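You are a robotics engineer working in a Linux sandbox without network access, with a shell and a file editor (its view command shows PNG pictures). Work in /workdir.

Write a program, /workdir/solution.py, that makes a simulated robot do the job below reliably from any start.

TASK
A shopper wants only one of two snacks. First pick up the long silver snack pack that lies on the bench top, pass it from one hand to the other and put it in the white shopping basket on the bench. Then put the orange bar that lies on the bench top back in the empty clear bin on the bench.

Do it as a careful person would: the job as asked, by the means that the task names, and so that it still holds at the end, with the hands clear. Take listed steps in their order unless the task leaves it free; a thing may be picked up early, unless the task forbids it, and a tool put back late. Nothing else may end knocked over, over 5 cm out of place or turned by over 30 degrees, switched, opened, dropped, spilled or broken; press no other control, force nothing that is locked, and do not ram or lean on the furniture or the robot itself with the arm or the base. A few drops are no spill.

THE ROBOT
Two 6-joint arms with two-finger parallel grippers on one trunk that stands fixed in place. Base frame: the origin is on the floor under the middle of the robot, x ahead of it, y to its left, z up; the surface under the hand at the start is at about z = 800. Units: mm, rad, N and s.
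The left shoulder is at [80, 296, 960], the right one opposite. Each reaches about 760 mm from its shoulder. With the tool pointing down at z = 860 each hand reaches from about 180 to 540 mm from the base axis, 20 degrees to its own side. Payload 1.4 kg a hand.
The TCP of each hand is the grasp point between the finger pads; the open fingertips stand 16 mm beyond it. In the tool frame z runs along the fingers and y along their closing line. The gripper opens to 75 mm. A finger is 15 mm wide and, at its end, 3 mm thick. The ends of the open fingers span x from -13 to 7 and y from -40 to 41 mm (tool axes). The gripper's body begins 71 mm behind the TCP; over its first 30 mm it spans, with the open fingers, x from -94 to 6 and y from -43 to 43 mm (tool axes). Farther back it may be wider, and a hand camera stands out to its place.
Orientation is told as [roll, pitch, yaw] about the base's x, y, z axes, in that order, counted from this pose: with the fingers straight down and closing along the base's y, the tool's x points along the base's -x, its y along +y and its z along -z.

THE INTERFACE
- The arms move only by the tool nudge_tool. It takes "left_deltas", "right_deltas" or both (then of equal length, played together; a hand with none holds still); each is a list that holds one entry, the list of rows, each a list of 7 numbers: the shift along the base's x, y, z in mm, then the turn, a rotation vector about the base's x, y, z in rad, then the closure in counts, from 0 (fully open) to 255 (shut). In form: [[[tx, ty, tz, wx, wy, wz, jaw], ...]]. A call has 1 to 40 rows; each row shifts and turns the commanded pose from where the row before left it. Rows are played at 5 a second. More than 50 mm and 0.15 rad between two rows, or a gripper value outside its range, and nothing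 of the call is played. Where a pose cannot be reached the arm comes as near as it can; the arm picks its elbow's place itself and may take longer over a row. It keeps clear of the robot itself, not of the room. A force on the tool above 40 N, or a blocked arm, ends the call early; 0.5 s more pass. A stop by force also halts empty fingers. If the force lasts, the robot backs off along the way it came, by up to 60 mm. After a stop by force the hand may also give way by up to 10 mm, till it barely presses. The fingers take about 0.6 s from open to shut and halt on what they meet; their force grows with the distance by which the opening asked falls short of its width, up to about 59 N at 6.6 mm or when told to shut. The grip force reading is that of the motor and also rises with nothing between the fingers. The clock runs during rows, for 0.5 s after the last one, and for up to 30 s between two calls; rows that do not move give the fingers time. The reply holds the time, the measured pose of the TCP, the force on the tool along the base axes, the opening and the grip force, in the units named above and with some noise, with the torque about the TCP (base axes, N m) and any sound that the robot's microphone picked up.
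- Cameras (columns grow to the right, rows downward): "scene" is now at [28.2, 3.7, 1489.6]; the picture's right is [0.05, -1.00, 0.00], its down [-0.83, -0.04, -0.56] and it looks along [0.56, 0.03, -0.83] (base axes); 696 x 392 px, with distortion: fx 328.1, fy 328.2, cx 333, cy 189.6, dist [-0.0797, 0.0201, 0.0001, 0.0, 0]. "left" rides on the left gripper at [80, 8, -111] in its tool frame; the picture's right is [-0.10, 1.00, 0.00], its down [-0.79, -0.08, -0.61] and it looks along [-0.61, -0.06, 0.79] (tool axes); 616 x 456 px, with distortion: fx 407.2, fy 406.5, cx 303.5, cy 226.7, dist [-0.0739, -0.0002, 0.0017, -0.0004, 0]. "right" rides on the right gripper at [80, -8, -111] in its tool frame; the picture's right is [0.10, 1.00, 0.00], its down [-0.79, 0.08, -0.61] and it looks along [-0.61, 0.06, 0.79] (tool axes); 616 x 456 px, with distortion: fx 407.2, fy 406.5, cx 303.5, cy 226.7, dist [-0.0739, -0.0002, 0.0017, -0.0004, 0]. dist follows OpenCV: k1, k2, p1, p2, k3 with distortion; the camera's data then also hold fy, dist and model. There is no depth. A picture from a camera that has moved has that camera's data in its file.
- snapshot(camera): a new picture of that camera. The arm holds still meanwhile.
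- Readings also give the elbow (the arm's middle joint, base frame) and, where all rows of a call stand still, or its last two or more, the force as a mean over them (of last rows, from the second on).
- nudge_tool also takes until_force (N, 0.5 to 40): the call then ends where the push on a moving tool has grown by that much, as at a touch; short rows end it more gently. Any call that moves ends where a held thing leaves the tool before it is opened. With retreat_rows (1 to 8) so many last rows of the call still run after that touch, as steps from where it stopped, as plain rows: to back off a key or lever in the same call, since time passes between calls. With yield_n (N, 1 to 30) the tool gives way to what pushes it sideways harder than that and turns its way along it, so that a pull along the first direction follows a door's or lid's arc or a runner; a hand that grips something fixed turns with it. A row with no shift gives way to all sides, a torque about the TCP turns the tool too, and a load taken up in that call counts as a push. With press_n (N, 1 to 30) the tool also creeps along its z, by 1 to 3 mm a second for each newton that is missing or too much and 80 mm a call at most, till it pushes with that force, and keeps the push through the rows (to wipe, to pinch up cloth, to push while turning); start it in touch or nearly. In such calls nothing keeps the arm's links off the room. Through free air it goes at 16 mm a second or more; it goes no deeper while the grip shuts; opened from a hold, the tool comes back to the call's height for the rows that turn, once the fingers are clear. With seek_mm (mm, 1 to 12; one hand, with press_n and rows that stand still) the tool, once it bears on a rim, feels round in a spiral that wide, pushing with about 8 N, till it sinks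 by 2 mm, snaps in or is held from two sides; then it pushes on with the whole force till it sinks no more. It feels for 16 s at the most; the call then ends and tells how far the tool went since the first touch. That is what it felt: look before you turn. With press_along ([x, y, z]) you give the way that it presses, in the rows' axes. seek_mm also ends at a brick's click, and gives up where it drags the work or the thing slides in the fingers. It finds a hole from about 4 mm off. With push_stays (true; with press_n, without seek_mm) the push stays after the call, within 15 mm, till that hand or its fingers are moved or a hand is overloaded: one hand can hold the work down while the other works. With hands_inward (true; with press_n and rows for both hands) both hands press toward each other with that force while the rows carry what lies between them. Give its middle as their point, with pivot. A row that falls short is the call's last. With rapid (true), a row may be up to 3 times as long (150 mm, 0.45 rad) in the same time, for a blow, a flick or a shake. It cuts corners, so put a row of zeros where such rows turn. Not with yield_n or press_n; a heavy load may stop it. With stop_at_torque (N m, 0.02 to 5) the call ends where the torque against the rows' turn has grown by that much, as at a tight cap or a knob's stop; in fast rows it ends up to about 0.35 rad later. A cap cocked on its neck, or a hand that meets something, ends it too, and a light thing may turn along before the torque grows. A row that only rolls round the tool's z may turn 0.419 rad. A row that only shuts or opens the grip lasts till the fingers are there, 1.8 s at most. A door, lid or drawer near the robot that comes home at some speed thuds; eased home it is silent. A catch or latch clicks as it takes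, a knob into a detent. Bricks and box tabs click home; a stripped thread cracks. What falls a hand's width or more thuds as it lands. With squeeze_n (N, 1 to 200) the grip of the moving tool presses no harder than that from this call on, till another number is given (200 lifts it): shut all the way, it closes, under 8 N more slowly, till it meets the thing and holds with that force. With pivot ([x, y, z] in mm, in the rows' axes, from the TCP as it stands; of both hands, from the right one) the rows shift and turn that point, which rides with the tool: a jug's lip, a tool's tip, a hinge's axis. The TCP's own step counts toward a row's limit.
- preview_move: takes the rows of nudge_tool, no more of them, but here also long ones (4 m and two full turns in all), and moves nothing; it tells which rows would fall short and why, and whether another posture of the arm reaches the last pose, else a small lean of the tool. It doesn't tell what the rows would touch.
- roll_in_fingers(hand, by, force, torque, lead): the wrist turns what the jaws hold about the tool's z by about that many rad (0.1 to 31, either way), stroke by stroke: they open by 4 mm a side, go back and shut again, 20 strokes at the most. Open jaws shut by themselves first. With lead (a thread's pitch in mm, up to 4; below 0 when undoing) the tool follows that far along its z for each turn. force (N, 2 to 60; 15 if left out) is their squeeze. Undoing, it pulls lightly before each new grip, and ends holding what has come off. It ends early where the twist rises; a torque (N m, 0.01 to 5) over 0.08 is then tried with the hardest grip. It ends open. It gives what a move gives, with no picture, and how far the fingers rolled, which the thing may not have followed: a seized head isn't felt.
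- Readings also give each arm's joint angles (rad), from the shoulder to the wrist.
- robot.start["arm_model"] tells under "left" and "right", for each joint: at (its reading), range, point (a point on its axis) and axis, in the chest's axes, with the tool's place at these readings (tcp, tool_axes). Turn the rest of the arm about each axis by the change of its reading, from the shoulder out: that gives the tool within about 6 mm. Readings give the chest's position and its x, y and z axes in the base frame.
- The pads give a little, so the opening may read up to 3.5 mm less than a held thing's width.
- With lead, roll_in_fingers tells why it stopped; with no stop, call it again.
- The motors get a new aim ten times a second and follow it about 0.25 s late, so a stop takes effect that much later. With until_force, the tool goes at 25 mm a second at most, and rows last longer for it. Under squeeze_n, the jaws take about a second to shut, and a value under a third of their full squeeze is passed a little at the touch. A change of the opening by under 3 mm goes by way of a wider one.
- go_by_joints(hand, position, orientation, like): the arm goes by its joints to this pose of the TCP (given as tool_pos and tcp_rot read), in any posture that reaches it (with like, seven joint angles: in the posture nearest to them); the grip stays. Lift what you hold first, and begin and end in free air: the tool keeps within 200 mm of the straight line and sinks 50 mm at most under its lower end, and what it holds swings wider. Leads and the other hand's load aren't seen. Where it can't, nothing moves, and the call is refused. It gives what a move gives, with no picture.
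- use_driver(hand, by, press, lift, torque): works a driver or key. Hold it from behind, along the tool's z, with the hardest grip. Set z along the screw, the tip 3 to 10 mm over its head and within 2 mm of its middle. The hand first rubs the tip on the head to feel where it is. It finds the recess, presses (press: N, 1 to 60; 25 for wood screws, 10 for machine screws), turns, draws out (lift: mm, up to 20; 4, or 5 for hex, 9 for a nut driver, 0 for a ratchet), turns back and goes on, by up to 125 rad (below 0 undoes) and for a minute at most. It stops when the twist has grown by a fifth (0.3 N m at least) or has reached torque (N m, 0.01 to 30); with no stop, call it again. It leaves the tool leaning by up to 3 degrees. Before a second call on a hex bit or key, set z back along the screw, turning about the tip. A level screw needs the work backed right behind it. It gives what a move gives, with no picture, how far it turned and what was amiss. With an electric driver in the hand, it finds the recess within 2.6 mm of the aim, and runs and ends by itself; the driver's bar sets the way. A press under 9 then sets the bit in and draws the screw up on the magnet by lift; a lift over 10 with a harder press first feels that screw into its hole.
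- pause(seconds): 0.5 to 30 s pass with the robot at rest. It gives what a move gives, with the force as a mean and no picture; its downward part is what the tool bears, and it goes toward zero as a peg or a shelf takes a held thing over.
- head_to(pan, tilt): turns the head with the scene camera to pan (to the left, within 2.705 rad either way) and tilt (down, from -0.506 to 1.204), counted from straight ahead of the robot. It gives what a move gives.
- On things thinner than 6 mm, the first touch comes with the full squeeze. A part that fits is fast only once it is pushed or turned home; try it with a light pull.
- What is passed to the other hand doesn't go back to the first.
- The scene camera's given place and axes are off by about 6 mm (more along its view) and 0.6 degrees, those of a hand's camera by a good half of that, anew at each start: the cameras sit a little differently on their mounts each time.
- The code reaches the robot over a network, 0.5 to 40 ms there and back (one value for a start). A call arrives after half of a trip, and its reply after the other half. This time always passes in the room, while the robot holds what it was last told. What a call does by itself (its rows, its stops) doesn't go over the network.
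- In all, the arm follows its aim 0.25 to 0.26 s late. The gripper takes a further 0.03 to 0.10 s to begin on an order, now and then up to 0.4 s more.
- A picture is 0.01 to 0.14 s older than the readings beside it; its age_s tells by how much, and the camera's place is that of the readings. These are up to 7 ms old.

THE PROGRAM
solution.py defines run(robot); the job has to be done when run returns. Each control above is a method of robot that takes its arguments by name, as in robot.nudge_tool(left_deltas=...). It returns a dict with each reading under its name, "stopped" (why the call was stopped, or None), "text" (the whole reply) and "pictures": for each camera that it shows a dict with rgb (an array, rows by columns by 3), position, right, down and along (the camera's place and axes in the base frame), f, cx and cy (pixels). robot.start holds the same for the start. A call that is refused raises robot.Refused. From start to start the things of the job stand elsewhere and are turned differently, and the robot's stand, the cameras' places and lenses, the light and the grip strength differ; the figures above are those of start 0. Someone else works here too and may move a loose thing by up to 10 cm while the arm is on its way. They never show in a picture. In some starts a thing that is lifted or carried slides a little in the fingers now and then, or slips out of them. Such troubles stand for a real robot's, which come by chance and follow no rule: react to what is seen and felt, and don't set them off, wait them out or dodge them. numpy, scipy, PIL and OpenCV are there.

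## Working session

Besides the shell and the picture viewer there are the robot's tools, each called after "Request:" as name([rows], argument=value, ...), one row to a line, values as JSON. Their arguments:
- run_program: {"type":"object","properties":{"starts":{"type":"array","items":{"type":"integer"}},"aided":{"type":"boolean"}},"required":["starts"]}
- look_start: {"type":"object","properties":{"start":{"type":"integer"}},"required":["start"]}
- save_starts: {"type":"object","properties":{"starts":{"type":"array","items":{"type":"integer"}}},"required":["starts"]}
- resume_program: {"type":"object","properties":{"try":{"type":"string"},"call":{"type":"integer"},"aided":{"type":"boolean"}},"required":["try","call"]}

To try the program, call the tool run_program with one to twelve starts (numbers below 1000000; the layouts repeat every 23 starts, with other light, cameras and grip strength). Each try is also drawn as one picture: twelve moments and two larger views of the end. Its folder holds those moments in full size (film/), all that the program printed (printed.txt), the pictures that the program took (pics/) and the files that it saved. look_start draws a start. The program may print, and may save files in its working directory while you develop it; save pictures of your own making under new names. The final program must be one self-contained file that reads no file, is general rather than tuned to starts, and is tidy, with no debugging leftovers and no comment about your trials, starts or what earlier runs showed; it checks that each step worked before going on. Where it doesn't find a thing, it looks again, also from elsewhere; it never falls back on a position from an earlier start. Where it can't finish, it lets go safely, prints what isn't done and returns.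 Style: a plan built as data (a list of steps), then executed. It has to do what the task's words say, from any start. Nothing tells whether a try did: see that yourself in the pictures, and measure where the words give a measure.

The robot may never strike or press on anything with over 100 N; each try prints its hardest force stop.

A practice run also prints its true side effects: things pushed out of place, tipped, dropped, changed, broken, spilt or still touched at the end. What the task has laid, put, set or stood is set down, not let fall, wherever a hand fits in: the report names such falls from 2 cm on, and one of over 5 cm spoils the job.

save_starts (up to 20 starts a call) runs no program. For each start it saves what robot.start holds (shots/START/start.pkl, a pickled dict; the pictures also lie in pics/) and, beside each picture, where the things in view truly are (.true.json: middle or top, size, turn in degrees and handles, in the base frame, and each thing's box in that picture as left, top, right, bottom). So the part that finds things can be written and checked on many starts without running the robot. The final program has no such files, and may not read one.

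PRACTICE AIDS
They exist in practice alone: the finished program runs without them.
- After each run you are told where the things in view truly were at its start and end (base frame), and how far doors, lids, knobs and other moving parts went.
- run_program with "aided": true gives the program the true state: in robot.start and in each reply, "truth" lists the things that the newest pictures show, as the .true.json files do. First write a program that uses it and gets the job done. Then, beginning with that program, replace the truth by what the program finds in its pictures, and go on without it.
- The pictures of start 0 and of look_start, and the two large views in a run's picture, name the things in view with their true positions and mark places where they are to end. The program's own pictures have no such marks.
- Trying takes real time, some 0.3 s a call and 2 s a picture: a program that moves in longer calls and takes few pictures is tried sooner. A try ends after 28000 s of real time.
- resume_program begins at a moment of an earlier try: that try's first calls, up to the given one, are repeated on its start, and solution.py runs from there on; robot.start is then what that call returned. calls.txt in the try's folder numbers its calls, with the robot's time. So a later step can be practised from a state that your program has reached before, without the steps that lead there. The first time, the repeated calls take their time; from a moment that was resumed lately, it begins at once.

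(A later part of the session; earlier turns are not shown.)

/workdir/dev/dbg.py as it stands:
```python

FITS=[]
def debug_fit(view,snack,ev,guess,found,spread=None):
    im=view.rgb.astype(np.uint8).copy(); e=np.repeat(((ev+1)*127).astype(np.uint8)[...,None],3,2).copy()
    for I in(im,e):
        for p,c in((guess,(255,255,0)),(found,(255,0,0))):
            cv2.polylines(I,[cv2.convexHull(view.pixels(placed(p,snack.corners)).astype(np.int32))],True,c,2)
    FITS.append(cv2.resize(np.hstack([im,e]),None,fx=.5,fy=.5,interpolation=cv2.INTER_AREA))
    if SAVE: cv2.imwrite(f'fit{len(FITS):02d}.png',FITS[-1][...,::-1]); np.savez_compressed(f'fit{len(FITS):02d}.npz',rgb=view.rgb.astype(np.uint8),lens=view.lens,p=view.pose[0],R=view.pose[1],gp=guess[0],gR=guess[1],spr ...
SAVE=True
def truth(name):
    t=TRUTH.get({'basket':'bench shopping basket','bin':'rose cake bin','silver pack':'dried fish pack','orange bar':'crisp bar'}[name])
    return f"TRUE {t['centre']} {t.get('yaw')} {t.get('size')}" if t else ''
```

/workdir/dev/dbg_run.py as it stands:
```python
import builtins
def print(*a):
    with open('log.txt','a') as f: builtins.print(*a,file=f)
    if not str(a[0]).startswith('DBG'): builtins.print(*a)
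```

```bash
cd /workdir && cat dev/build.sh && cp solution.py dev/solution_dev_latest.py && dev/build.sh final && wc solution.py && sed -n 1,420p solution.py
```

```text
#!/bin/bash
cd /workdir/dev
if [ "$1" = final ]; then cat src/*.py | grep -v DBG | cat -s > /tmp/x.py; cat src/*.py | grep -v DBG | python -c "
import sys,re
s=re.sub(r'\n{4,}','\n\n\n',sys.stdin.read()).rstrip()+'\n'
open('/workdir/solution.py','w').write(s)"
else cat src/*.py dbg.py dbg_run.py > ../solution.py; fi
python -m py_compile ../solution.py && wc -l ../solution.py
1205 ../solution.py
 1205  6927 55100 solution.py
"""Put the silver snack pack in the basket by way of both hands, then the orange bar in the clear bin.

Lengths are in mm and angles in rad, in the base frame. A pose is a pair (position, rotation matrix).
"""
from collections import namedtuple
from contextlib import suppress

import cv2
import numpy as np
from scipy.optimize import least_squares
from scipy.spatial import cKDTree
from scipy.spatial.transform import Rotation

BENCH = 800.0
UP = np.array([0.0, 0.0, 1.0])
SIDES = {"left": 1.0, "right": -1.0}


class Setback(Exception):
    """A step did not have the effect that it should have."""


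# ---------------------------------------------------------------- geometry

def turn(axis, angle):
    """Rotation matrices about the x, y or z axis."""
    angle = np.asarray(angle, float)
    m = np.zeros(angle.shape + (3, 3))
    j, k = (axis + 1) % 3, (axis + 2) % 3
    m[..., axis, axis] = 1
    m[..., j, j] = m[..., k, k] = np.cos(angle)
    m[..., k, j] = np.sin(angle)
    m[..., j, k] = -np.sin(angle)
    return m


def transposed(r):
    return np.swapaxes(r, -1, -2)


def rotvec(r):
    return Rotation.from_matrix(r).as_rotvec()


def rotmat(v):
    return Rotation.from_rotvec(v).as_matrix()


def compose(a, b):
    return a[0] + (a[1] @ np.asarray(b[0], float)[..., None])[..., 0], a[1] @ b[1]


def inverse(a):
    return -(transposed(a[1]) @ a[0][..., None])[..., 0], transposed(a[1])


def shifted(a, offset):
    """The pose moved along its own axes."""
    return compose(a, (offset, np.eye(3)))


def placed(a, points):
    """Points given in the frame of a pose, in the frame that the pose is given in."""
    return a[0][..., None, :] + np.asarray(points, float) @ transposed(a[1])


def length(v):
    return np.linalg.norm(v, axis=-1)


def short(value, wanted):
    """By how much a value falls short of the wanted one."""
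    return np.maximum(wanted - value, 0)


def evolve(cost, low, high, size=80, rounds=100, seeds=None, attempt=0):
    """Minimise a cost that takes many candidates at once, by differential evolution."""
    rng = np.random.default_rng(attempt)
    x = rng.uniform(low, high, (size * 6 if seeds is None else size, len(low)))
    if seeds is not None:
        x = np.vstack([x, np.clip(seeds, low, high)])
    c = cost(x)
    keep = np.argsort(c)[:size]
    x, c = x[keep], c[keep]
    for _ in range(rounds):
        a, b = rng.integers(size, size=(2, size))
        best = np.argsort(c)[rng.integers(size // 6, size=size)]
        y = np.clip(x + rng.uniform(0.4, 0.9, (size, 1)) * (x[best] - x + x[a] - x[b]), low, high)
        d = cost(y)
        better = d < c
        x[better], c[better] = y[better], d[better]
    return x[c.argmin()], c.min()


# ---------------------------------------------------------------- the arms

# A posture is [yaw, shoulder, elbow, wrist pitch, wrist swing, roll], signed alike for both arms.
# Its bounds lie inside the joints' ends and keep the elbow bent: on a straight arm, friction reads as a large force.
LOW = np.array([-1.7, -1.2, 0.72, -1.38, -1.35, -1.95])
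HIGH = np.array([1.7, 1.9, 2.85, 1.38, 1.35, 1.95])
UPPER_ARM = np.array([0, 0, 264.0])
FOREARM = np.array([245.0, 0, 60])
WRIST_LINK = 74.0
SHOULDER_OFFSET = 20.0
WRIST_IN_TOOL = np.array([-44.0, 0, -166.3])
FLANGE = np.array([[0.0, 0, 1], [0, 1, 0], [-1, 0, 0]])
FINGERS_DOWN = np.diag([-1.0, 1, -1])
EYE_IN_TOOL = (80, 0, -111)
WIDE_OPEN = 75.0


def root(side):
    return np.array([60.0, 300 * SIDES[side], 960])


def links(side, q):
    """The poses of upper arm, forearm, wrist and tool."""
    r = turn(2, q[..., 0])
    upper = root(side) + r[..., 0] * SHOULDER_OFFSET, r @ turn(1, q[..., 1])
    fore = compose(upper, (UPPER_ARM, turn(1, q[..., 2] - np.pi / 2)))
    wrist = compose(fore, (FOREARM, turn(1, q[..., 3])))
    hand = compose(wrist, ((WRIST_LINK, 0, 0), turn(2, q[..., 4]) @ turn(0, q[..., 5]) @ FLANGE))
    return upper, fore, wrist, shifted(hand, -WRIST_IN_TOOL)


def tool_pose(side, q):
    return links(side, q)[-1]


def posture(side, pose):
    """The posture that gives a tool pose; it lies outside the bounds where the pose is out of reach."""
    c = shifted(pose, WRIST_IN_TOOL)[0] - root(side)
    yaw = np.arctan2(c[..., 1], c[..., 0])
    m = turn(2, -yaw) @ pose[1] @ FLANGE.T
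    pitch = np.arctan2(-m[..., 2, 0], m[..., 0, 0])
    swing = np.arcsin(np.clip(m[..., 1, 0], -1, 1))
    roll = np.arctan2(-m[..., 1, 2], m[..., 1, 1])
    x = length(c[..., :2]) - SHOULDER_OFFSET - WRIST_LINK * np.cos(pitch)
    z = c[..., 2] + WRIST_LINK * np.sin(pitch)
    a, b = length(UPPER_ARM), length(FOREARM)
    bend = np.arccos(np.clip((x * x + z * z - a * a - b * b) / (2 * a * b), -1, 1))
    shoulder = np.arctan2(x, z) - np.arctan2(b * np.sin(bend), a + b * np.cos(bend))
    elbow = bend + np.arctan2(FOREARM[2], FOREARM[0]) - short(a + b, np.hypot(x, z)) / 100
    return np.stack([yaw, shoulder, elbow, pitch - shoulder - elbow + np.pi / 2, swing, roll], -1)


def overreach(q):
    return (short(q, LOW) + short(HIGH, q)).sum(-1)


def raised(side, q, height):
    """The posture with the whole arm swung up about the shoulder, so that the tool rises by a height."""
    out = length((tool_pose(side, q)[0] - root(side))[..., :2]) - SHOULDER_OFFSET
    return q - np.multiply.outer(height / np.maximum(out, 200), [0, 1, 0, 0, 0, 0])


# The robot's shape, as beads [x, y, z, radius] in the frames of its links.
ARM_BEADS = [np.linspace([0, 0, 160, 40], [0, 0, 264, 42], 3),
             np.array([[x, y, min(0.6 * x, 36), 23] for x in range(0, 251, 25) for y in (-26, 26)]),
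             np.array([[0, 0, 0, 38], [35, 0, 30, 30], [74, 0, 66, 38.0]])]


def hand_beads(gap):
    parts = [np.linspace([-44, 0, -185, 32], [-44, 0, -115, 32], 4),
             np.linspace([10, 0, -120, 12], [45, 0, -120, 12], 2), [[84, 0, -118, 24], [-85, 0, -108, 18]]]
    for s in (-1, 1):
        y = s * gap / 2
        parts += [np.linspace([-3, y + s, 8, 8], [-7, y + 4 * s, -56, 13], 4),
                  np.linspace([-22, y + 2 * s, -14, 9], [-78, y + 4 * s, -66, 14], 3),
                  np.linspace([-8, 32 * s, -85, 16], [-80, 32 * s, -85, 16], 3), [[-44, y + 10 * s, -74, 16]]]
    return np.vstack(parts)


def body(side, q, hand):
    """The middles and radii of the beads of an arm with the given hand; the hand's come last."""
    sets = ARM_BEADS + [hand]
    middles = [placed(link, beads[:, :3]) for link, beads in zip(links(side, q), sets)]
    return np.concatenate(middles, -2), np.concatenate([beads[:, 3] for beads in sets])


def rods(side, q):
    """A coarse shape of an arm, as rods (end, end, radius)."""
    upper, fore, wrist, tool = links(side, q)
    back, front, stalk, camera = placed(tool, [(-44, 0, -170), (-25, 0, -40), (0, 0, -118), (84, 0, -118)])
    return [(upper[0], fore[0], 45), (shifted(fore, (0, 0, 50))[0], wrist[0], 50), (back, front, 70), (stalk, camera, 25),
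            (wrist[0], shifted(wrist, (74, 0, 66))[0], 40)]


def trunk_distance(points):
    """How far points lie from the head's post and from the plate that bears the arms."""
    return np.minimum(length(points[..., :2]) - 130, np.maximum(points[..., 0] - 150, points[..., 2] - 895))


def rod_distance(points, a, b, radius):
    d, axis = points - a, b - a
    return length(d - np.clip(d @ axis / (axis @ axis), 0, 1)[..., None] * axis) - radius


# ---------------------------------------------------------------- the things

class Tub:
    """An open container on the bench; its own x axis runs along its length."""
    foot = mouth = heights = (0, 0)
    corner = lip = 0

    def __init__(self, x, y, yaw):
        self.at, self.yaw = np.array([x, y, BENCH]), yaw
        self.axes = turn(2, yaw)

    def moved(self, shift, angle=0.0):
        return type(self)(*(self.at + shift)[:2], self.yaw + angle)

    def offset(self, other):
        """How far the other one stands from this one, and how far it is turned from it."""
        return length(other.at - self.at), (other.yaw - self.yaw + np.pi / 2) % np.pi - np.pi / 2

    def _outside(self, local, share):
        ex = np.abs(local[..., 0]) - self.foot[0] - (self.mouth[0] - self.foot[0]) * share + self.corner
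        ey = np.abs(local[..., 1]) - self.foot[1] - (self.mouth[1] - self.foot[1]) * share + self.corner
        return np.sqrt(np.maximum(ex, 0) ** 2 + np.maximum(ey, 0) ** 2) + np.minimum(np.maximum(ex, ey), 0) - self.corner

    def inside(self, points):
        """How far points lie within the outline of the floor."""
        return -self._outside((points - self.at) @ self.axes, 0.0)

    def distance(self, points):
        """How far points lie from the walls and the rim."""
        local = (points - self.at) @ self.axes
        z, top = local[..., 2], np.interp(local[..., 0], [-self.mouth[0], self.mouth[0]], self.heights)
        out = self._outside(local, np.clip(z / top, 0, 1))
        wall = np.sqrt(out ** 2 + np.maximum(z - top, 0) ** 2) - 2
        return np.minimum(wall, np.sqrt((out - self.lip) ** 2 + (z - top) ** 2) - self.lip)


class Basket(Tub):
    foot, mouth, heights, corner, lip = (182, 113), (232, 152), (271, 271), 30, 14


class Bin(Tub):
    foot, mouth, heights, corner, lip = (175, 130), (177, 131), (84, 124), 5, 0


class Patch(Tub):
    """A bare piece of the bench top."""
    foot = (130, 110)


class Snack:
    """A wrapped snack with pinched ends; its own x runs along it, y across it and z through it."""

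    def __init__(self, name, size, pinch, colour):
        self.name, self.size, self.colour = name, size, colour
        x, y, z = np.array(size) / 2
        ring = [(y, 0), (0.75 * y, 0.95 * z), (-0.75 * y, 0.95 * z), (-y, 0), (-0.75 * y, -0.95 * z), (0.75 * y, -0.95 * z)]
        self.corners = np.array([(end * (x - pinch), a, b) for end in (-1, 1) for a, b in ring]
                                + [(end * x, a, 0) for end in (-1, 1) for a in (y, -y)])
        self.edges = np.array([(i, i + 6) for i in range(6)] + [(e + i, e + (i + 1) % 6) for e in (0, 6) for i in range(6)]
                              + [(6 * e + i, 12 + 2 * e + (1 < i < 5)) for e in (0, 1) for i in range(6)]
                              + [(12, 13), (14, 15)])
        self.beads = np.array([(a, b, 0, z + 1) for a in np.linspace(z - x, x - z, 6) for b in (y - z, z - y)])


# ---------------------------------------------------------------- seeing

class View:
    """A picture with the lens distortion taken out."""

    def __init__(self, picture):
        self.lens = np.array([[picture["f"], 0, picture["cx"]], [0, picture.get("fy", picture["f"]), picture["cy"]], [0, 0, 1]])
        raw = np.ascontiguousarray(picture["rgb"], np.uint8)
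        self.rgb = cv2.undistort(raw, self.lens, np.array(picture.get("dist", [0] * 5), float)).astype(np.float32)
        self.pose = np.array(picture["position"], float), np.array([picture[k] for k in ("right", "down", "along")], float).T

    def pixels(self, points):
        ray = (points - self.pose[0]) @ self.pose[1] @ self.lens.T
        return ray[..., :2] / np.maximum(ray[..., 2:], 5)

    def onto(self, pixels, z, mount=None):
        """Where the rays through pixels meet the level plane at a height."""
        eye, axes = compose(self.pose, mount) if mount else self.pose
        ray = np.c_[pixels, np.ones(len(pixels))] @ np.linalg.inv(self.lens).T @ axes.T
        return eye + ray * (z - eye[2]) / np.minimum(ray[:, 2:], -1e-3)

    def sample(self, image, points):
        at = self.pixels(points).astype(np.float32)
        return cv2.remap(image, at[..., 0], at[..., 1], cv2.INTER_LINEAR)

    def tints(self):
        """Brightness, and red and blue against green, with the camera's colour cast taken out."""
        smooth = cv2.GaussianBlur(self.rgb, (0, 0), 1.0) + 4
        light = smooth.mean(2)
        red, blue = np.log(smooth[..., 0] / smooth[..., 1]), np.log(smooth[..., 2] / smooth[..., 1])
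        lit = light > np.percentile(light, 55)
        low, high = np.percentile((blue - red)[lit], (20, 40))  # The floor and the shelves are bluish, so take the warmer greys.
        grey = lit & (blue - red >= low) & (blue - red <= high)
        return light / np.median(light[lit]), red - np.median(red[grey]), blue - np.median(blue[grey])

    def bench(self):
        """Where the picture shows the pale, speckled bench top."""
        light, red, blue = self.tints()
        grey = np.log(cv2.GaussianBlur(self.rgb.mean(2), (0, 0), 0.6) + 25)
        # Speckles vary in every direction, edges and slats in one only.
        grain = np.sqrt(np.maximum(cv2.cornerMinEigenVal(np.clip(grey - cv2.medianBlur(grey, 5), -0.1, 0.1), 7), 0))
        plain = (light > 0.45) & (np.hypot(red, blue) < 0.1)
        return plain & (grain > 0.45 * np.percentile(grain[plain], 85))


def head_mount(views):
    """How the head camera truly sits on its mount: the pose that makes its views of the bench top agree."""
    cell = 2.0
    grid = level_grid((560, -200), 0, 560, cell, BENCH)
    spots = np.mgrid[16:len(grid) - 16:14, 16:len(grid) - 16:14].reshape(2, -1).T
    flats, usable = [], []
    for view in views:
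        grey = np.log(view.sample(view.rgb.mean(2), grid) + 25)
        detail = cv2.GaussianBlur(grey, (0, 0), 1) - cv2.GaussianBlur(grey, (0, 0), 5)
        flats.append(np.clip(detail, -0.15, 0.15))
        usable.append(cv2.blur(view.sample(view.bench().astype(np.float32), grid), (31, 31))[tuple(spots.T)] > 0.85)
    window = cv2.createHanningWindow((32, 32), cv2.CV_32F)
    pairs = []
    for i in range(len(views)):
        for j in range(i):
            first, second = [], []
            for row, column in spots[usable[i] & usable[j]]:
                patches = (flats[k][row - 16:row + 16, column - 16:column + 16].copy() for k in (i, j))
                shift, strength = cv2.phaseCorrelate(*patches, window)
                if strength > 0.3:
                    first.append(grid[row, column])
                    second.append(grid[row, column] + cell * np.array([*shift, 0]))
            if first:
                pairs.append((views[i], views[i].pixels(np.array(first)), views[j], views[j].pixels(np.array(second))))
    spread = np.array([6, 6, 9, 0.01, 0.01, 0.01])

    def mount(x):
        return x[:3] * spread[:3], rotmat(x[3:] * spread[3:])

    def misfit(x):
        gaps = [(a.onto(at_a, BENCH, mount(x)) - b.onto(at_b, BENCH, mount(x)))[:, :2].ravel() for a, at_a, b, at_b in pairs]
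        return np.concatenate(gaps + [x])

    x = np.zeros(6)
    for scale in (4.0, 1.0):
        x = least_squares(misfit, x, loss="cauchy", f_scale=scale).x
    return mount(x)


def level_grid(middle, yaw, reach, cell, z):
    """A level square of points; its rows run along the direction yaw."""
    steps = np.arange(-reach, reach + 1, cell, dtype=np.float32)
    u, v = np.meshgrid(steps, steps)
    c, s = np.cos(yaw), np.sin(yaw)
    return np.stack([middle[0] + c * u - s * v, middle[1] + s * u + c * v, np.full_like(u, z)], -1)


def sweep(score, middle, reach, cell, z, count):
    """The best value, place and yaw of a score that is computed on turned level grids."""
    best = (-np.inf, None, None)
    for yaw in np.arange(count) * np.pi / count:
        grid = level_grid(middle, yaw, reach, cell, z)
        values = np.where(length(grid[..., :2] - middle) < reach - 90, score(grid), -np.inf)
        at = np.unravel_index(values.argmax(), values.shape)
        if values[at] > best[0]:
            best = (float(values[at]), grid[at].astype(float), yaw)
    return best


def handle_line():
    """The middle line of the basket's two red handles, folded down on its rim."""
    quarter = np.array([(92, 163), (225, 163), (243, 156), (250, 138), (250, 70), (256, 55), (256, 0)], float)
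    way = np.r_[0, np.cumsum(length(np.diff(quarter, axis=0)))]
    dense = np.stack([np.interp(np.arange(0, way[-1], 2), way, c) for c in quarter.T], 1)
    return np.vstack([dense * (a, b) for a in (-1, 1) for b in (-1, 1)])


def find_basket(view):
    """The basket, by its red handles, or None."""
    _, red, blue = view.tints()
    mask = (red > 0.6) & (blue > -0.35) & (blue < 0.3)
    line, z, cell = handle_line(), BENCH + 277, 10
    stamp = np.zeros((41, 61), np.float32)
    stamp[tuple(np.round(line[:, ::-1] / cell + (20, 30)).astype(int).T)] = 1
    spread = cv2.GaussianBlur(mask.astype(np.float32), (0, 0), 3)
    _, at, yaw = sweep(lambda grid: cv2.filter2D(view.sample(spread, grid), -1, stamp, borderType=cv2.BORDER_CONSTANT),
                       (620, 200), 620, cell, z, 45)
    seen = view.onto(np.argwhere(mask)[:, ::-1], z)[:, :2]
    tree = cKDTree(line)

    def local(x):
        return (seen - x[:2]) @ turn(2, x[2])[:2, :2]

    x = np.array([at[0], at[1], yaw])
    seen = seen[tree.query(local(x))[0] < 35]
    if len(seen) < 100:
        return None
    x = least_squares(lambda x: tree.query(local(x))[0], x, loss="soft_l1", f_scale=10, x_scale=(1, 1, 0.004)).x
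    covered = np.mean(cKDTree(local(x)).query(line)[0] < 8)
    return Basket(*x) if covered > 0.5 else None


def find_bin(view):
    """The clear bin, by the dark outline of its floor and the label on its low wall, or None."""
    grey = np.log(view.rgb.mean(2) + 10)
    cell = 2.5
    long, wide = 352 / cell, 262 / cell

    def pair(image, run, apart):
        along = cv2.blur(image, (9, 1))
        ridge = np.minimum(np.roll(along, 3, 0), np.roll(along, -3, 0)) - along
        line = cv2.dilate(cv2.blur(np.clip(ridge, -0.04, 0.12), (int(run) - 8, 1)), np.ones((3, 1)))
        return np.roll(line, round(apart / 2), 0), np.roll(line, -round(apart / 2), 0)

    def score(grid):
        image = view.sample(grey, grid)
        sides = [*pair(image, long, wide), *(side.T for side in pair(np.ascontiguousarray(image.T), wide, long))]
        return (sum(sides) + 2 * np.min(sides, 0)) / 6

    value, at, yaw = sweep(score, (720, -200), 450, cell, BENCH + 3, 120)
    if value < 0.045:
        return None
    _, red, blue = view.tints()
```

```bash
cd /workdir && sed -n 420,830p solution.py
```

```text
    _, red, blue = view.tints()
    across, height = np.meshgrid(np.arange(-50, 51, 4), np.arange(15, 76, 4))

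    def label(angle):
        points = at + np.stack([np.full_like(across, -176), across, height], -1) @ turn(2, angle).T
        return view.sample(np.hypot(red, blue), points).mean()

    return Bin(at[0], at[1], max((yaw, yaw + np.pi), key=label))


def trusted(evidence, light):
    """Colour evidence, faded out in the dark: there a pixel may be shadow, or a finger in front of the snack."""
    return evidence * np.clip((light - np.where(evidence > 0, 0.25, 0.35)) / 0.15, 0.1, 1).astype(np.float32)


def silver(view):
    """From -1 to 1, how much each pixel looks like the pack's bluish foil or the buff panel on its back."""
    light, red, blue = view.tints()
    clipped = cv2.GaussianBlur(view.rgb, (0, 0), 1.0) > 248
    tint = np.where(clipped[..., 2], -2 * red, blue - red)
    evidence = np.clip((tint - 0.085) / 0.05, np.where(clipped[..., 1], -0.2, -1), 1).astype(np.float32)
    evidence[(red > 0.03) | (blue + red > 0.06) | (tint > 0.45)] = -1
    evidence[(np.abs(red - 0.04) < 0.06) & (np.abs(blue + 0.25) < 0.12)] = 0.7
    return trusted(evidence, light)


def orange(view):
    """From -1 to 1, how much each pixel looks like the bar's orange wrapper with its green panel."""
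    light, red, blue = view.tints()
    wrapper = (red > 0.2) & (blue < -0.3) & (red < 1.1)
    panel = ((red < -0.1) & (blue < 0.05)) | ((red > 0.05) & (blue < -0.2))
    coloured = cv2.morphologyEx(((wrapper | panel) & (light > 0.15)).astype(np.uint8), cv2.MORPH_OPEN, np.ones((3, 3)))
    whole = cv2.morphologyEx(coloured, cv2.MORPH_CLOSE, np.ones((7, 7)))
    evidence = np.full_like(light, -1)
    for outline in cv2.findContours(whole, cv2.RETR_EXTERNAL, cv2.CHAIN_APPROX_SIMPLE)[0]:
        x, y, w, h = cv2.boundingRect(outline)
        if wrapper[y:y + h, x:x + w].sum() > 0.1 * cv2.contourArea(outline):
            cv2.fillConvexPoly(evidence, cv2.convexHull(outline), 1.0)
    return trusted(evidence, light)


PACK = Snack("silver pack", (166, 49, 20), 26, silver)
BAR = Snack("orange bar", (125, 30, 28), 18, orange)


def find_snack(view, snack):
    """The pose of a snack that lies on the bench top, or None."""
    evidence, bench = snack.colour(view), view.bench().astype(np.float32)
    cell = 4
    long, wide = (2 * round(s / cell / 2) - 1 for s in snack.size[:2])

    def score(grid):
        image = view.sample(evidence, grid)
        core = cv2.boxFilter(image, -1, (long, wide), normalize=False)
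        whole = cv2.boxFilter(image, -1, (long + 12, wide + 12), normalize=False)
        strip = cv2.blur(view.sample(bench, grid), (long + 8, 7))
        beside = np.minimum(np.roll(strip, wide // 2 + 7, 0), np.roll(strip, -(wide // 2 + 7), 0))
        return core / (long * wide) - (whole - core) / ((long + 12) * (wide + 12) - long * wide) - 3 * short(beside, 0.45)

    value, at, yaw = sweep(score, (520, -20), 560, cell, BENCH + 0.7 * snack.size[2], 36)
    if value < 0.9:
        return None
    return np.array([at[0], at[1], BENCH + snack.size[2] / 2]), turn(2, yaw)


def lies_in(view, snack, tub):
    """Whether a good part of the snack shows on the tub's floor."""
    cell = 4
    grid = level_grid(tub.at, tub.yaw, max(tub.foot), cell, BENCH + snack.size[2])
    shown = (view.sample(snack.colour(view), grid) > 0.5) & (tub.inside(grid) > 10)
    return cv2.morphologyEx(shown.astype(np.uint8), cv2.MORPH_OPEN, np.ones((3, 3))).sum() * cell ** 2 > 700


def outline_sums(view, corners, edges, running):
    """For each set of corners, the sums of some images over their outline.

    `running` holds the images' running sums along their rows.
    """
    height, width = running.shape[1:]
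    corners = view.pixels(corners)
    top, bottom = (np.clip(v, 0, height - 1) for v in (corners[..., 1].min(1), corners[..., 1].max(1)))
    rows = np.linspace(top, bottom, 121, axis=1)[:, 1::2]
    a, b = corners[:, None, edges[:, 0]], corners[:, None, edges[:, 1]]
    share = (rows[..., None] - a[..., 1]) / (b[..., 1] - a[..., 1] + 1e-9)
    columns = np.clip(a[..., 0] + share * (b[..., 0] - a[..., 0]), 0, width - 1)
    crossed = (share >= 0) & (share <= 1)
    left, right = np.where(crossed, columns, width - 1).min(2), np.where(crossed, columns, 0).max(2)
    rows, left, right = np.round(rows).astype(int), left.astype(int), np.maximum(left, right).astype(int)
    return (running[:, rows, right] - running[:, rows, left]).mean(2) * (bottom - top)


def fit_snack(view, snack, guess, spread, held=False):
    """The snack's pose from its outline in a hand camera's picture, or None.

    `spread` tells how far the guess may be off along and about the snack's own axes.
    """
    evidence = snack.colour(view)
    if held:  # Where a held snack should be but does not show, that is more often glare than a slide.
        expected = cv2.convexHull(view.pixels(placed(guess, snack.corners)).astype(np.int32))
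        evidence = np.maximum(evidence, cv2.fillConvexPoly(np.full_like(evidence, -1), expected, -0.25))
    running = np.cumsum([evidence, np.abs(evidence)], 2)
    swollen = snack.corners * (1 + 12 / np.array(snack.size))

    def pose(x):
        return compose(guess, (x[:, :3] * spread[:3], rotmat(x[:, 3:] * spread[3:])))

    def means(x):
        inner, outer = (outline_sums(view, placed(pose(x), c), snack.edges, running) for c in (snack.corners, swollen))
        return [total / (area + 200) for total, area in (inner, outer - inner)]

    x, _ = evolve(lambda x: (x ** 2).sum(1) - 70 * np.subtract(*means(x)),
                  np.full(6, -3.5), np.full(6, 3.5), 48, 45, np.random.default_rng(0).normal(0, 1.2, (500, 6)))
    found = pose(x[None])
    within, around = means(x[None])
    return (found[0][0], found[1][0]) if within[0] > 0.5 and within[0] - around[0] > (1.5 if held else 1.1) else None


# ---------------------------------------------------------------- choosing poses and routes

class Space:
    """What one arm has to keep clear of."""

    def __init__(self, side, tubs, others=()):
        self.side, self.tubs, self.rods = side, list(tubs), list(others)

    def clearance(self, q, hand, floor=BENCH):
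        points, radii = body(self.side, q, hand)
        gaps = [points[..., 2] - floor, 610 - np.abs(points[..., 1])]
        gaps += [tub.distance(points) for tub in self.tubs] + [rod_distance(points, *rod) for rod in self.rods]
        upper, _, _, tool = links(self.side, q)
        outer = points[..., -len(hand):, :]
        own = [rod_distance(placed(inverse(upper), outer), -UPPER_ARM / 3, UPPER_ARM, 45), trunk_distance(outer)]
        # The arm loses its bearing where the wrist comes over the shoulder's upright axis.
        ahead = ((shifted(tool, WRIST_IN_TOOL)[0] - root(self.side)) * turn(2, q[..., 0])[..., 0]).sum(-1)
        return np.min([(np.min(gaps, 0) - radii).min(-1), (np.min(own, 0) - hand[:, 3]).min(-1), ahead - 70], 0)

    def route(self, start, goal, hand, wanted=40.0):
        """Postures that lead from the start to the goal through free air."""
        ends = self.clearance(np.array([start, goal]), hand)
        straight = self.clearance(np.linspace(start, goal, 60), hand)
        ramp = np.linspace(0, 60 * length(goal - start), 60)
        if np.all(straight >= np.minimum(wanted, np.minimum(ends[0] + ramp, ends[1] + ramp[::-1])) - 2):
            return [goal]
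        least = min(15.0, ends.min() - 2)
        shares = np.linspace(0, 1, 11)[1:, None]

        def corners(x):
            return np.concatenate([np.tile(start, (len(x), 1, 1)), x.reshape(len(x), -1, 6), np.tile(goal, (len(x), 1, 1))], 1)

        def cost(x):
            way = corners(x)
            legs = np.diff(way, axis=1)
            gaps = self.clearance(way[:, :-1, None] + legs[:, :, None] * shares, hand)
            near = ((short(gaps, wanted) ** 2).mean(2) * (length(legs) + 0.1)).sum(1)
            return (legs ** 2).sum((1, 2)) + 0.05 * near + 3 * short(gaps, least).max((1, 2))

        for attempt in range(3):
            rng = np.random.default_rng(attempt)
            lifted = np.array([0, -1.0, -0.3, 0, 0, 0]) * rng.uniform(0, 1, (200, 1, 1))
            seeds = np.linspace(start, goal, 5)[1:-1] + lifted + rng.normal(0, 0.25, (200, 1, 6)) + rng.normal(0, 0.15, (200, 3, 6))
            x, _ = evolve(cost, np.tile(LOW, 3), np.tile(HIGH, 3), 36, 50 * (1 + attempt), seeds.reshape(200, -1))
            way = corners(x[None])[0]
            gap = self.clearance(np.linspace(way[:-1], way[1:], 40), hand).min()
            if gap > least - 6:
                return list(way[1:])
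        raise Setback(f"the {self.side} arm has no free way")


def resting_posture(space):
    """A posture with the arm drawn back to its own side, clear of everything."""
    liked = np.array([0.5 * SIDES[space.side], -0.45, 2.1, 1.1, 0, 0])
    hand = hand_beads(WIDE_OPEN)
    return evolve(lambda q: ((q - liked) ** 2).sum(1) + 0.05 * short(space.clearance(q, hand, BENCH + 60), 45),
                  LOW, HIGH, 40, 40, liked[None])[0]


def choose_peep(space, tub):
    """A posture from which the hand camera looks past the fingers down onto a tub's floor."""
    hand = hand_beads(WIDE_OPEN)

    def cost(q):
        eye, axes = shifted(tool_pose(space.side, q), EYE_IN_TOOL)
        sight = tub.at - eye
        aside = length(sight / length(sight)[:, None] - axes @ (-0.39, 0, 0.92))
        return 500 * aside + length(sight + UP * 420) + 10 * short(space.clearance(q, hand, BENCH + 150), 40)

    return evolve(cost, LOW, HIGH, 40, 60)[0]


LOOK_HEIGHT = 70.0


def choose_grasp(space, lying, backs):
    """A grasp from above across a lying snack, the fingertips at the bench top.

    It lies behind the snack's middle by one of `backs`, the first if possible.
    """
    flip, back, lean, roll = (a.ravel() for a in np.meshgrid(
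        [0, np.pi], backs, np.arange(-0.4, 0.66, 0.05), np.arange(-0.24, 0.25, 0.04)))
    heading = turn(2, np.arctan2(lying[1][1, 0], lying[1][0, 0]) + flip)
    axes = heading @ turn(0, roll) @ turn(1, -lean) @ FINGERS_DOWN
    points = np.array([*lying[0][:2], BENCH + 17]) - back[:, None] * heading[..., 0] + UP * 37 * np.abs(roll)[:, None]
    q = np.array([posture(space.side, (points + UP * h, axes)) for h in (0, LOOK_HEIGHT)])
    gaps = space.clearance(q, hand_beads(WIDE_OPEN), -np.inf).min(0)
    beyond = overreach(q).max(0)
    awkward = 20 * np.abs(lean - 0.35) + 100 * np.abs(roll) + 0.3 * np.abs(back - backs[0]) + np.abs(q[0, :, 5])
    best = np.argmin(1000 * beyond + short(gaps, 25) + 4 * short(gaps, 5) + awkward)
    if beyond[best] > 0.1 or gaps[best] < -8:
        raise Setback(f"the {space.side} hand cannot get at the snack")
    return points[best], axes[best]


# The taking hand's pose in the pack's frame. It comes from the side and shuts on the flat faces of the free end.
TAKE = np.array([40.0, 0, 0]), np.array([[-1.0, 0, 0], [0, 0, -1], [0, -1, 0]])
TAKE_APPROACH = (0, 0, -75)
GIVE_WAY = (0, 0, -55)


def choose_meeting(tubs, held, over, shunned):
    """The right arm's posture for offering the pack: low over a free place on the bench, open to the left hand."""
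    right, left = Space("right", tubs), Space("left", tubs)
    hand, take_from = hand_beads(WIDE_OPEN), shifted(TAKE, TAKE_APPROACH)

    def trouble(q):
        tool = tool_pose("right", q)
        pack = compose(tool, held)
        giver = np.array([q, posture("right", shifted(tool, GIVE_WAY))])
        taker = np.array([posture("left", compose(pack, pose)) for pose in (TAKE, take_from)])
        gaps = np.minimum(right.clearance(giver, hand, BENCH + 15).min(0), left.clearance(taker, hand, BENCH + 15).min(0))
        strain = (short(taker, LOW + 0.15) + short(HIGH - 0.15, taker)).sum(-1).max(0) + overreach(giver).max(0)
        return pack, gaps, strain

    def cost(q):
        pack, gaps, strain = trouble(q)
        sight = pack[0] - shifted(compose(pack, take_from), EYE_IN_TOOL)[0]
        aside = sum(short(-tub.inside(pack[0]), 90) for tub in right.tubs)
        alike = sum(short(length(q - tried), 0.5) for tried in shunned)
        return (1000 * strain + 4 * short(gaps, 40) + 0.2 * length(pack[0][:, :2] - over[:2]) + short(pack[0][:, 0], over[0])
                + 0.3 * pack[0][:, 2] + 0.3 * aside + 150 * short(-sight[:, 2] / length(sight), 0.45) + 100 * alike)

    q, _ = evolve(cost, LOW, HIGH, 60, 70)
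    pack, gaps, strain = trouble(q[None])
    if gaps[0] < 10 or strain[0] > 0.1:
        raise Setback("there is no room for the hands to meet")
    return q


FLOOR = BENCH + 4


def choose_lay(space, tub, snack, held, gap, margin, attempts=4):
    """The posture that sets a held snack on a tub's floor as flat as can be, and how far its middle is then from lying."""
    hand = hand_beads(gap)

    def measure(q):
        tool = tool_pose(space.side, q)
        thing = compose(tool, held)
        corners = placed(thing, snack.corners)
        fingers = (placed(tool, hand[:, :3])[..., 2] - hand[:, 3]).min(1)
        lowest = corners[..., 2].min(1)
        room = space.clearance(np.array([q, raised(space.side, q, 50)]), hand, -np.inf).min(0)
        bad = short(room, margin) + short(tub.inside(corners).min(1), 25) + short(np.minimum(lowest, fingers + 3), FLOOR)
        height = thing[0][:, 2] - FLOOR - snack.size[2] / 2
        shelf = np.abs(tool[1][:, 2, 1])  # The lower finger must be steep enough to shed the snack.
        cramped = short(room, 45) + short(tub.inside(thing[0]), 70) + 100 * short(q[:, 2], 1.0)
        return height + 5 * bad, 5 * bad + 0.5 * (lowest - FLOOR) + 100 * short(0.55, shelf) + 5 * shelf + 0.15 * cramped

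    q, _ = min((evolve(lambda q: sum(measure(q)), LOW, HIGH, 90, 110, attempt=a) for a in range(attempts)), key=lambda r: r[1])
    return q, measure(q[None])[0][0]


def choose_draw(basket, held, gap, margin):
    """The basket, drawn as far toward the left shoulder as the left hand needs it to reach its floor."""
    toward = (root("left") - basket.at) * (1, 1, 0)
    costs = {}
    for far in range(0, 301, 30):
        near = basket.moved(toward * far / length(toward))
        height = choose_lay(Space("left", [near]), near, PACK, held, gap, margin, 1)[1]
        costs[far] = height + 0.07 * far + (5 if far else 0)
        if height < 16 or length(toward) - far < 460:
            break
    return basket.moved(toward * min(costs, key=costs.get) / length(toward))


RIM_APPROACH = (0, 0, -50)


def choose_rim_grip(space, basket, goal, skip):
    """The first and last pose of a pinch on the rim that slides the basket to a goal without slewing it."""
    spots = [((s * 243, t), (0, 1)) for s in (-1, 1) for t in range(-105, 106, 35)]
    spots += [((t, s * 160), (1, 0)) for s in (-1, 1) for t in (-185, -160, -135, -40, 0, 40, 135, 160, 185)]
    spot, tilt, lean, flip = (a.ravel() for a in np.meshgrid(
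        np.arange(len(spots)), np.arange(-1.1, 1.11, 0.05), np.arange(-0.9, 0.91, 0.1), [0, np.pi]))
    arms = np.array([(*at, 0) for at, _ in spots])[spot] @ basket.axes.T
    heading = basket.yaw + np.array([np.arctan2(run[1], run[0]) for _, run in spots])[spot] + flip
    grip = basket.at + arms + UP * 260, turn(2, heading) @ turn(0, tilt) @ turn(1, lean) @ FINGERS_DOWN
    travel, twist = goal.at - basket.at, turn(2, basket.offset(goal)[1])
    there = goal.at + arms @ twist.T + UP * 260, twist @ grip[1]
    q = np.array([posture(space.side, pose) for pose in (grip, shifted(grip, RIM_APPROACH), there, shifted(there, RIM_APPROACH))])
    lever = np.abs(np.cross(arms, travel / max(length(travel), 20))[:, 2])
    cost = 1000 * overreach(q).max(0) + 0.5 * lever + 60 * tilt ** 2 + 30 * lean ** 2
    some = np.argsort(cost)[:600]
    hand = hand_beads(WIDE_OPEN)
    gaps = space.clearance(q[0, some], hand[hand[:, 2] < -60])
    ranked = some[np.argsort(cost[some] + 3 * short(gaps, 15))]
    firsts = ranked[np.sort(np.unique(spot[ranked], return_index=True)[1])]
    firsts = firsts[overreach(q[:, firsts]).max(0) < 0.04]
    if not len(firsts):
        raise Setback("the basket's rim is out of reach")
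    best = firsts[skip % min(len(firsts), 2)]
    return (grip[0][best], grip[1][best]), (there[0][best], there[1][best])


# ---------------------------------------------------------------- driving the robot

class Rig:
    """The robot's controls, with the latest readings and the pose that each hand was last sent to."""

    def __init__(self, robot):
        self.robot, self.reading = robot, robot.start
        self.aim = {side: self.pose(side) for side in SIDES}
        self.opening = {side: WIDE_OPEN for side in SIDES}
        self.head_mount = np.zeros(3), np.eye(3)
        self.tool_in_view = {side: compose(inverse(self.look(side).pose), self.pose(side)) for side in SIDES}

    def call(self, control, **arguments):
        try:
            reply = getattr(self.robot, control)(**arguments)
        except self.robot.Refused as refusal:
            raise Setback(f"{control} was refused: {refusal}") from refusal
        if "left_tool_pos" in reply:
            self.reading = reply
        return reply

    def pose(self, side):
        angles = self.reading[side + "_tcp_rot"]
        return np.array(self.reading[side + "_tool_pos"]), Rotation.from_euler("xyz", angles).as_matrix() @ FINGERS_DOWN

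    def posture(self, side):
        return posture(side, self.aim[side])

    def gap(self, side):
        return self.reading[side + "_finger_gap"]

    def lag(self, side):
        """How far the hand stands from where it was sent."""
        return self.pose(side)[0] - self.aim[side][0]

    def play(self, side, poses, **options):
        jaw = round(255 * (1 - self.opening[side] / WIDE_OPEN))
        for first in range(0, len(poses), 40):
            last, rows = self.aim[side], []
            for pose in poses[first:first + 40]:
                rows.append([*(pose[0] - last[0]).tolist(), *rotvec(pose[1] @ last[1].T).tolist(), jaw])
                last = pose
            reply = self.call("nudge_tool", **{side + "_deltas": [rows]}, **options)
            self.aim[side] = last
            if reply["stopped"] or ("out of reach" in reply["text"] and np.abs(np.array(rows)[:, :6]).max() > 1e-6):
                missing = length(self.lag(side))
                self.take_bearings(side)
                if reply["stopped"] or missing > 20:
                    raise Setback(f"the {side} hand stopped early: {reply['stopped'] or 'out of reach'}")

    def take_bearings(self, side):
        """Send the hand to where it stands, since after an early stop its aim is only roughly known."""
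        self.aim[side] = self.pose(side)
        with suppress(Setback):
            self.call("go_by_joints", hand=side, position=self.reading[side + "_tool_pos"],
                      orientation=self.reading[side + "_tcp_rot"], like=self.reading[side + "_joint angles"])

    def follow(self, side, postures, step=30.0):
        """Move the joints evenly from posture to posture, the tool by `step` in a row at the most."""
        poses, start = [], self.posture(side)
        for goal in postures:
            points, axes = tool_pose(side, np.linspace(start, goal, 21))
            rates = (20 * length(np.diff(points, axis=0)).max() / step, np.abs(goal - start).max() / 0.12,
                     20 * length(rotvec(axes[1:] @ transposed(axes[:-1]))).max() / 0.12)
            poses += zip(*tool_pose(side, np.linspace(start, goal, int(max(rates)) + 2)[1:]))
            start = goal
        self.play(side, poses + poses[-1:])

    def glide(self, side, goal, step=12.0):
        """Move the tool in a straight line."""
        point, axes = self.aim[side]
        shift, twist = goal[0] - point, rotvec(goal[1] @ axes.T)
        shares = np.linspace(0, 1, int(max(length(shift) / step, length(twist) / 0.1)) + 2)[1:]
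        self.play(side, [(point + shift * s, rotmat(twist * s) @ axes) for s in shares] + [goal])

    def settle(self, side, goal):
        """Move in a straight line and make up for the give of the joints."""
        self.glide(side, goal)
        if length(self.lag(side)) > 3:
            self.glide(side, (goal[0] - 0.8 * np.clip(self.lag(side), -10, 10), goal[1]))

    def lower(self, side, poses):
        """Go down through poses a few mm apart until the hand no longer follows; tell whether that happened."""
        heights = [self.pose(side)[0][2]]
        for pose in poses:
            self.play(side, [pose])
            heights.append(self.pose(side)[0][2])
            if len(heights) > 3 and heights[-4] - heights[-1] < 3:
                return True
        return False

    def open(self, side, opening=WIDE_OPEN):
        self.opening[side] = opening
        self.play(side, [self.aim[side]] * 3)

    def shut(self, side, force=20):
        """Close the fingers and tell the width of what they hold."""
        self.opening[side] = 0.0
```

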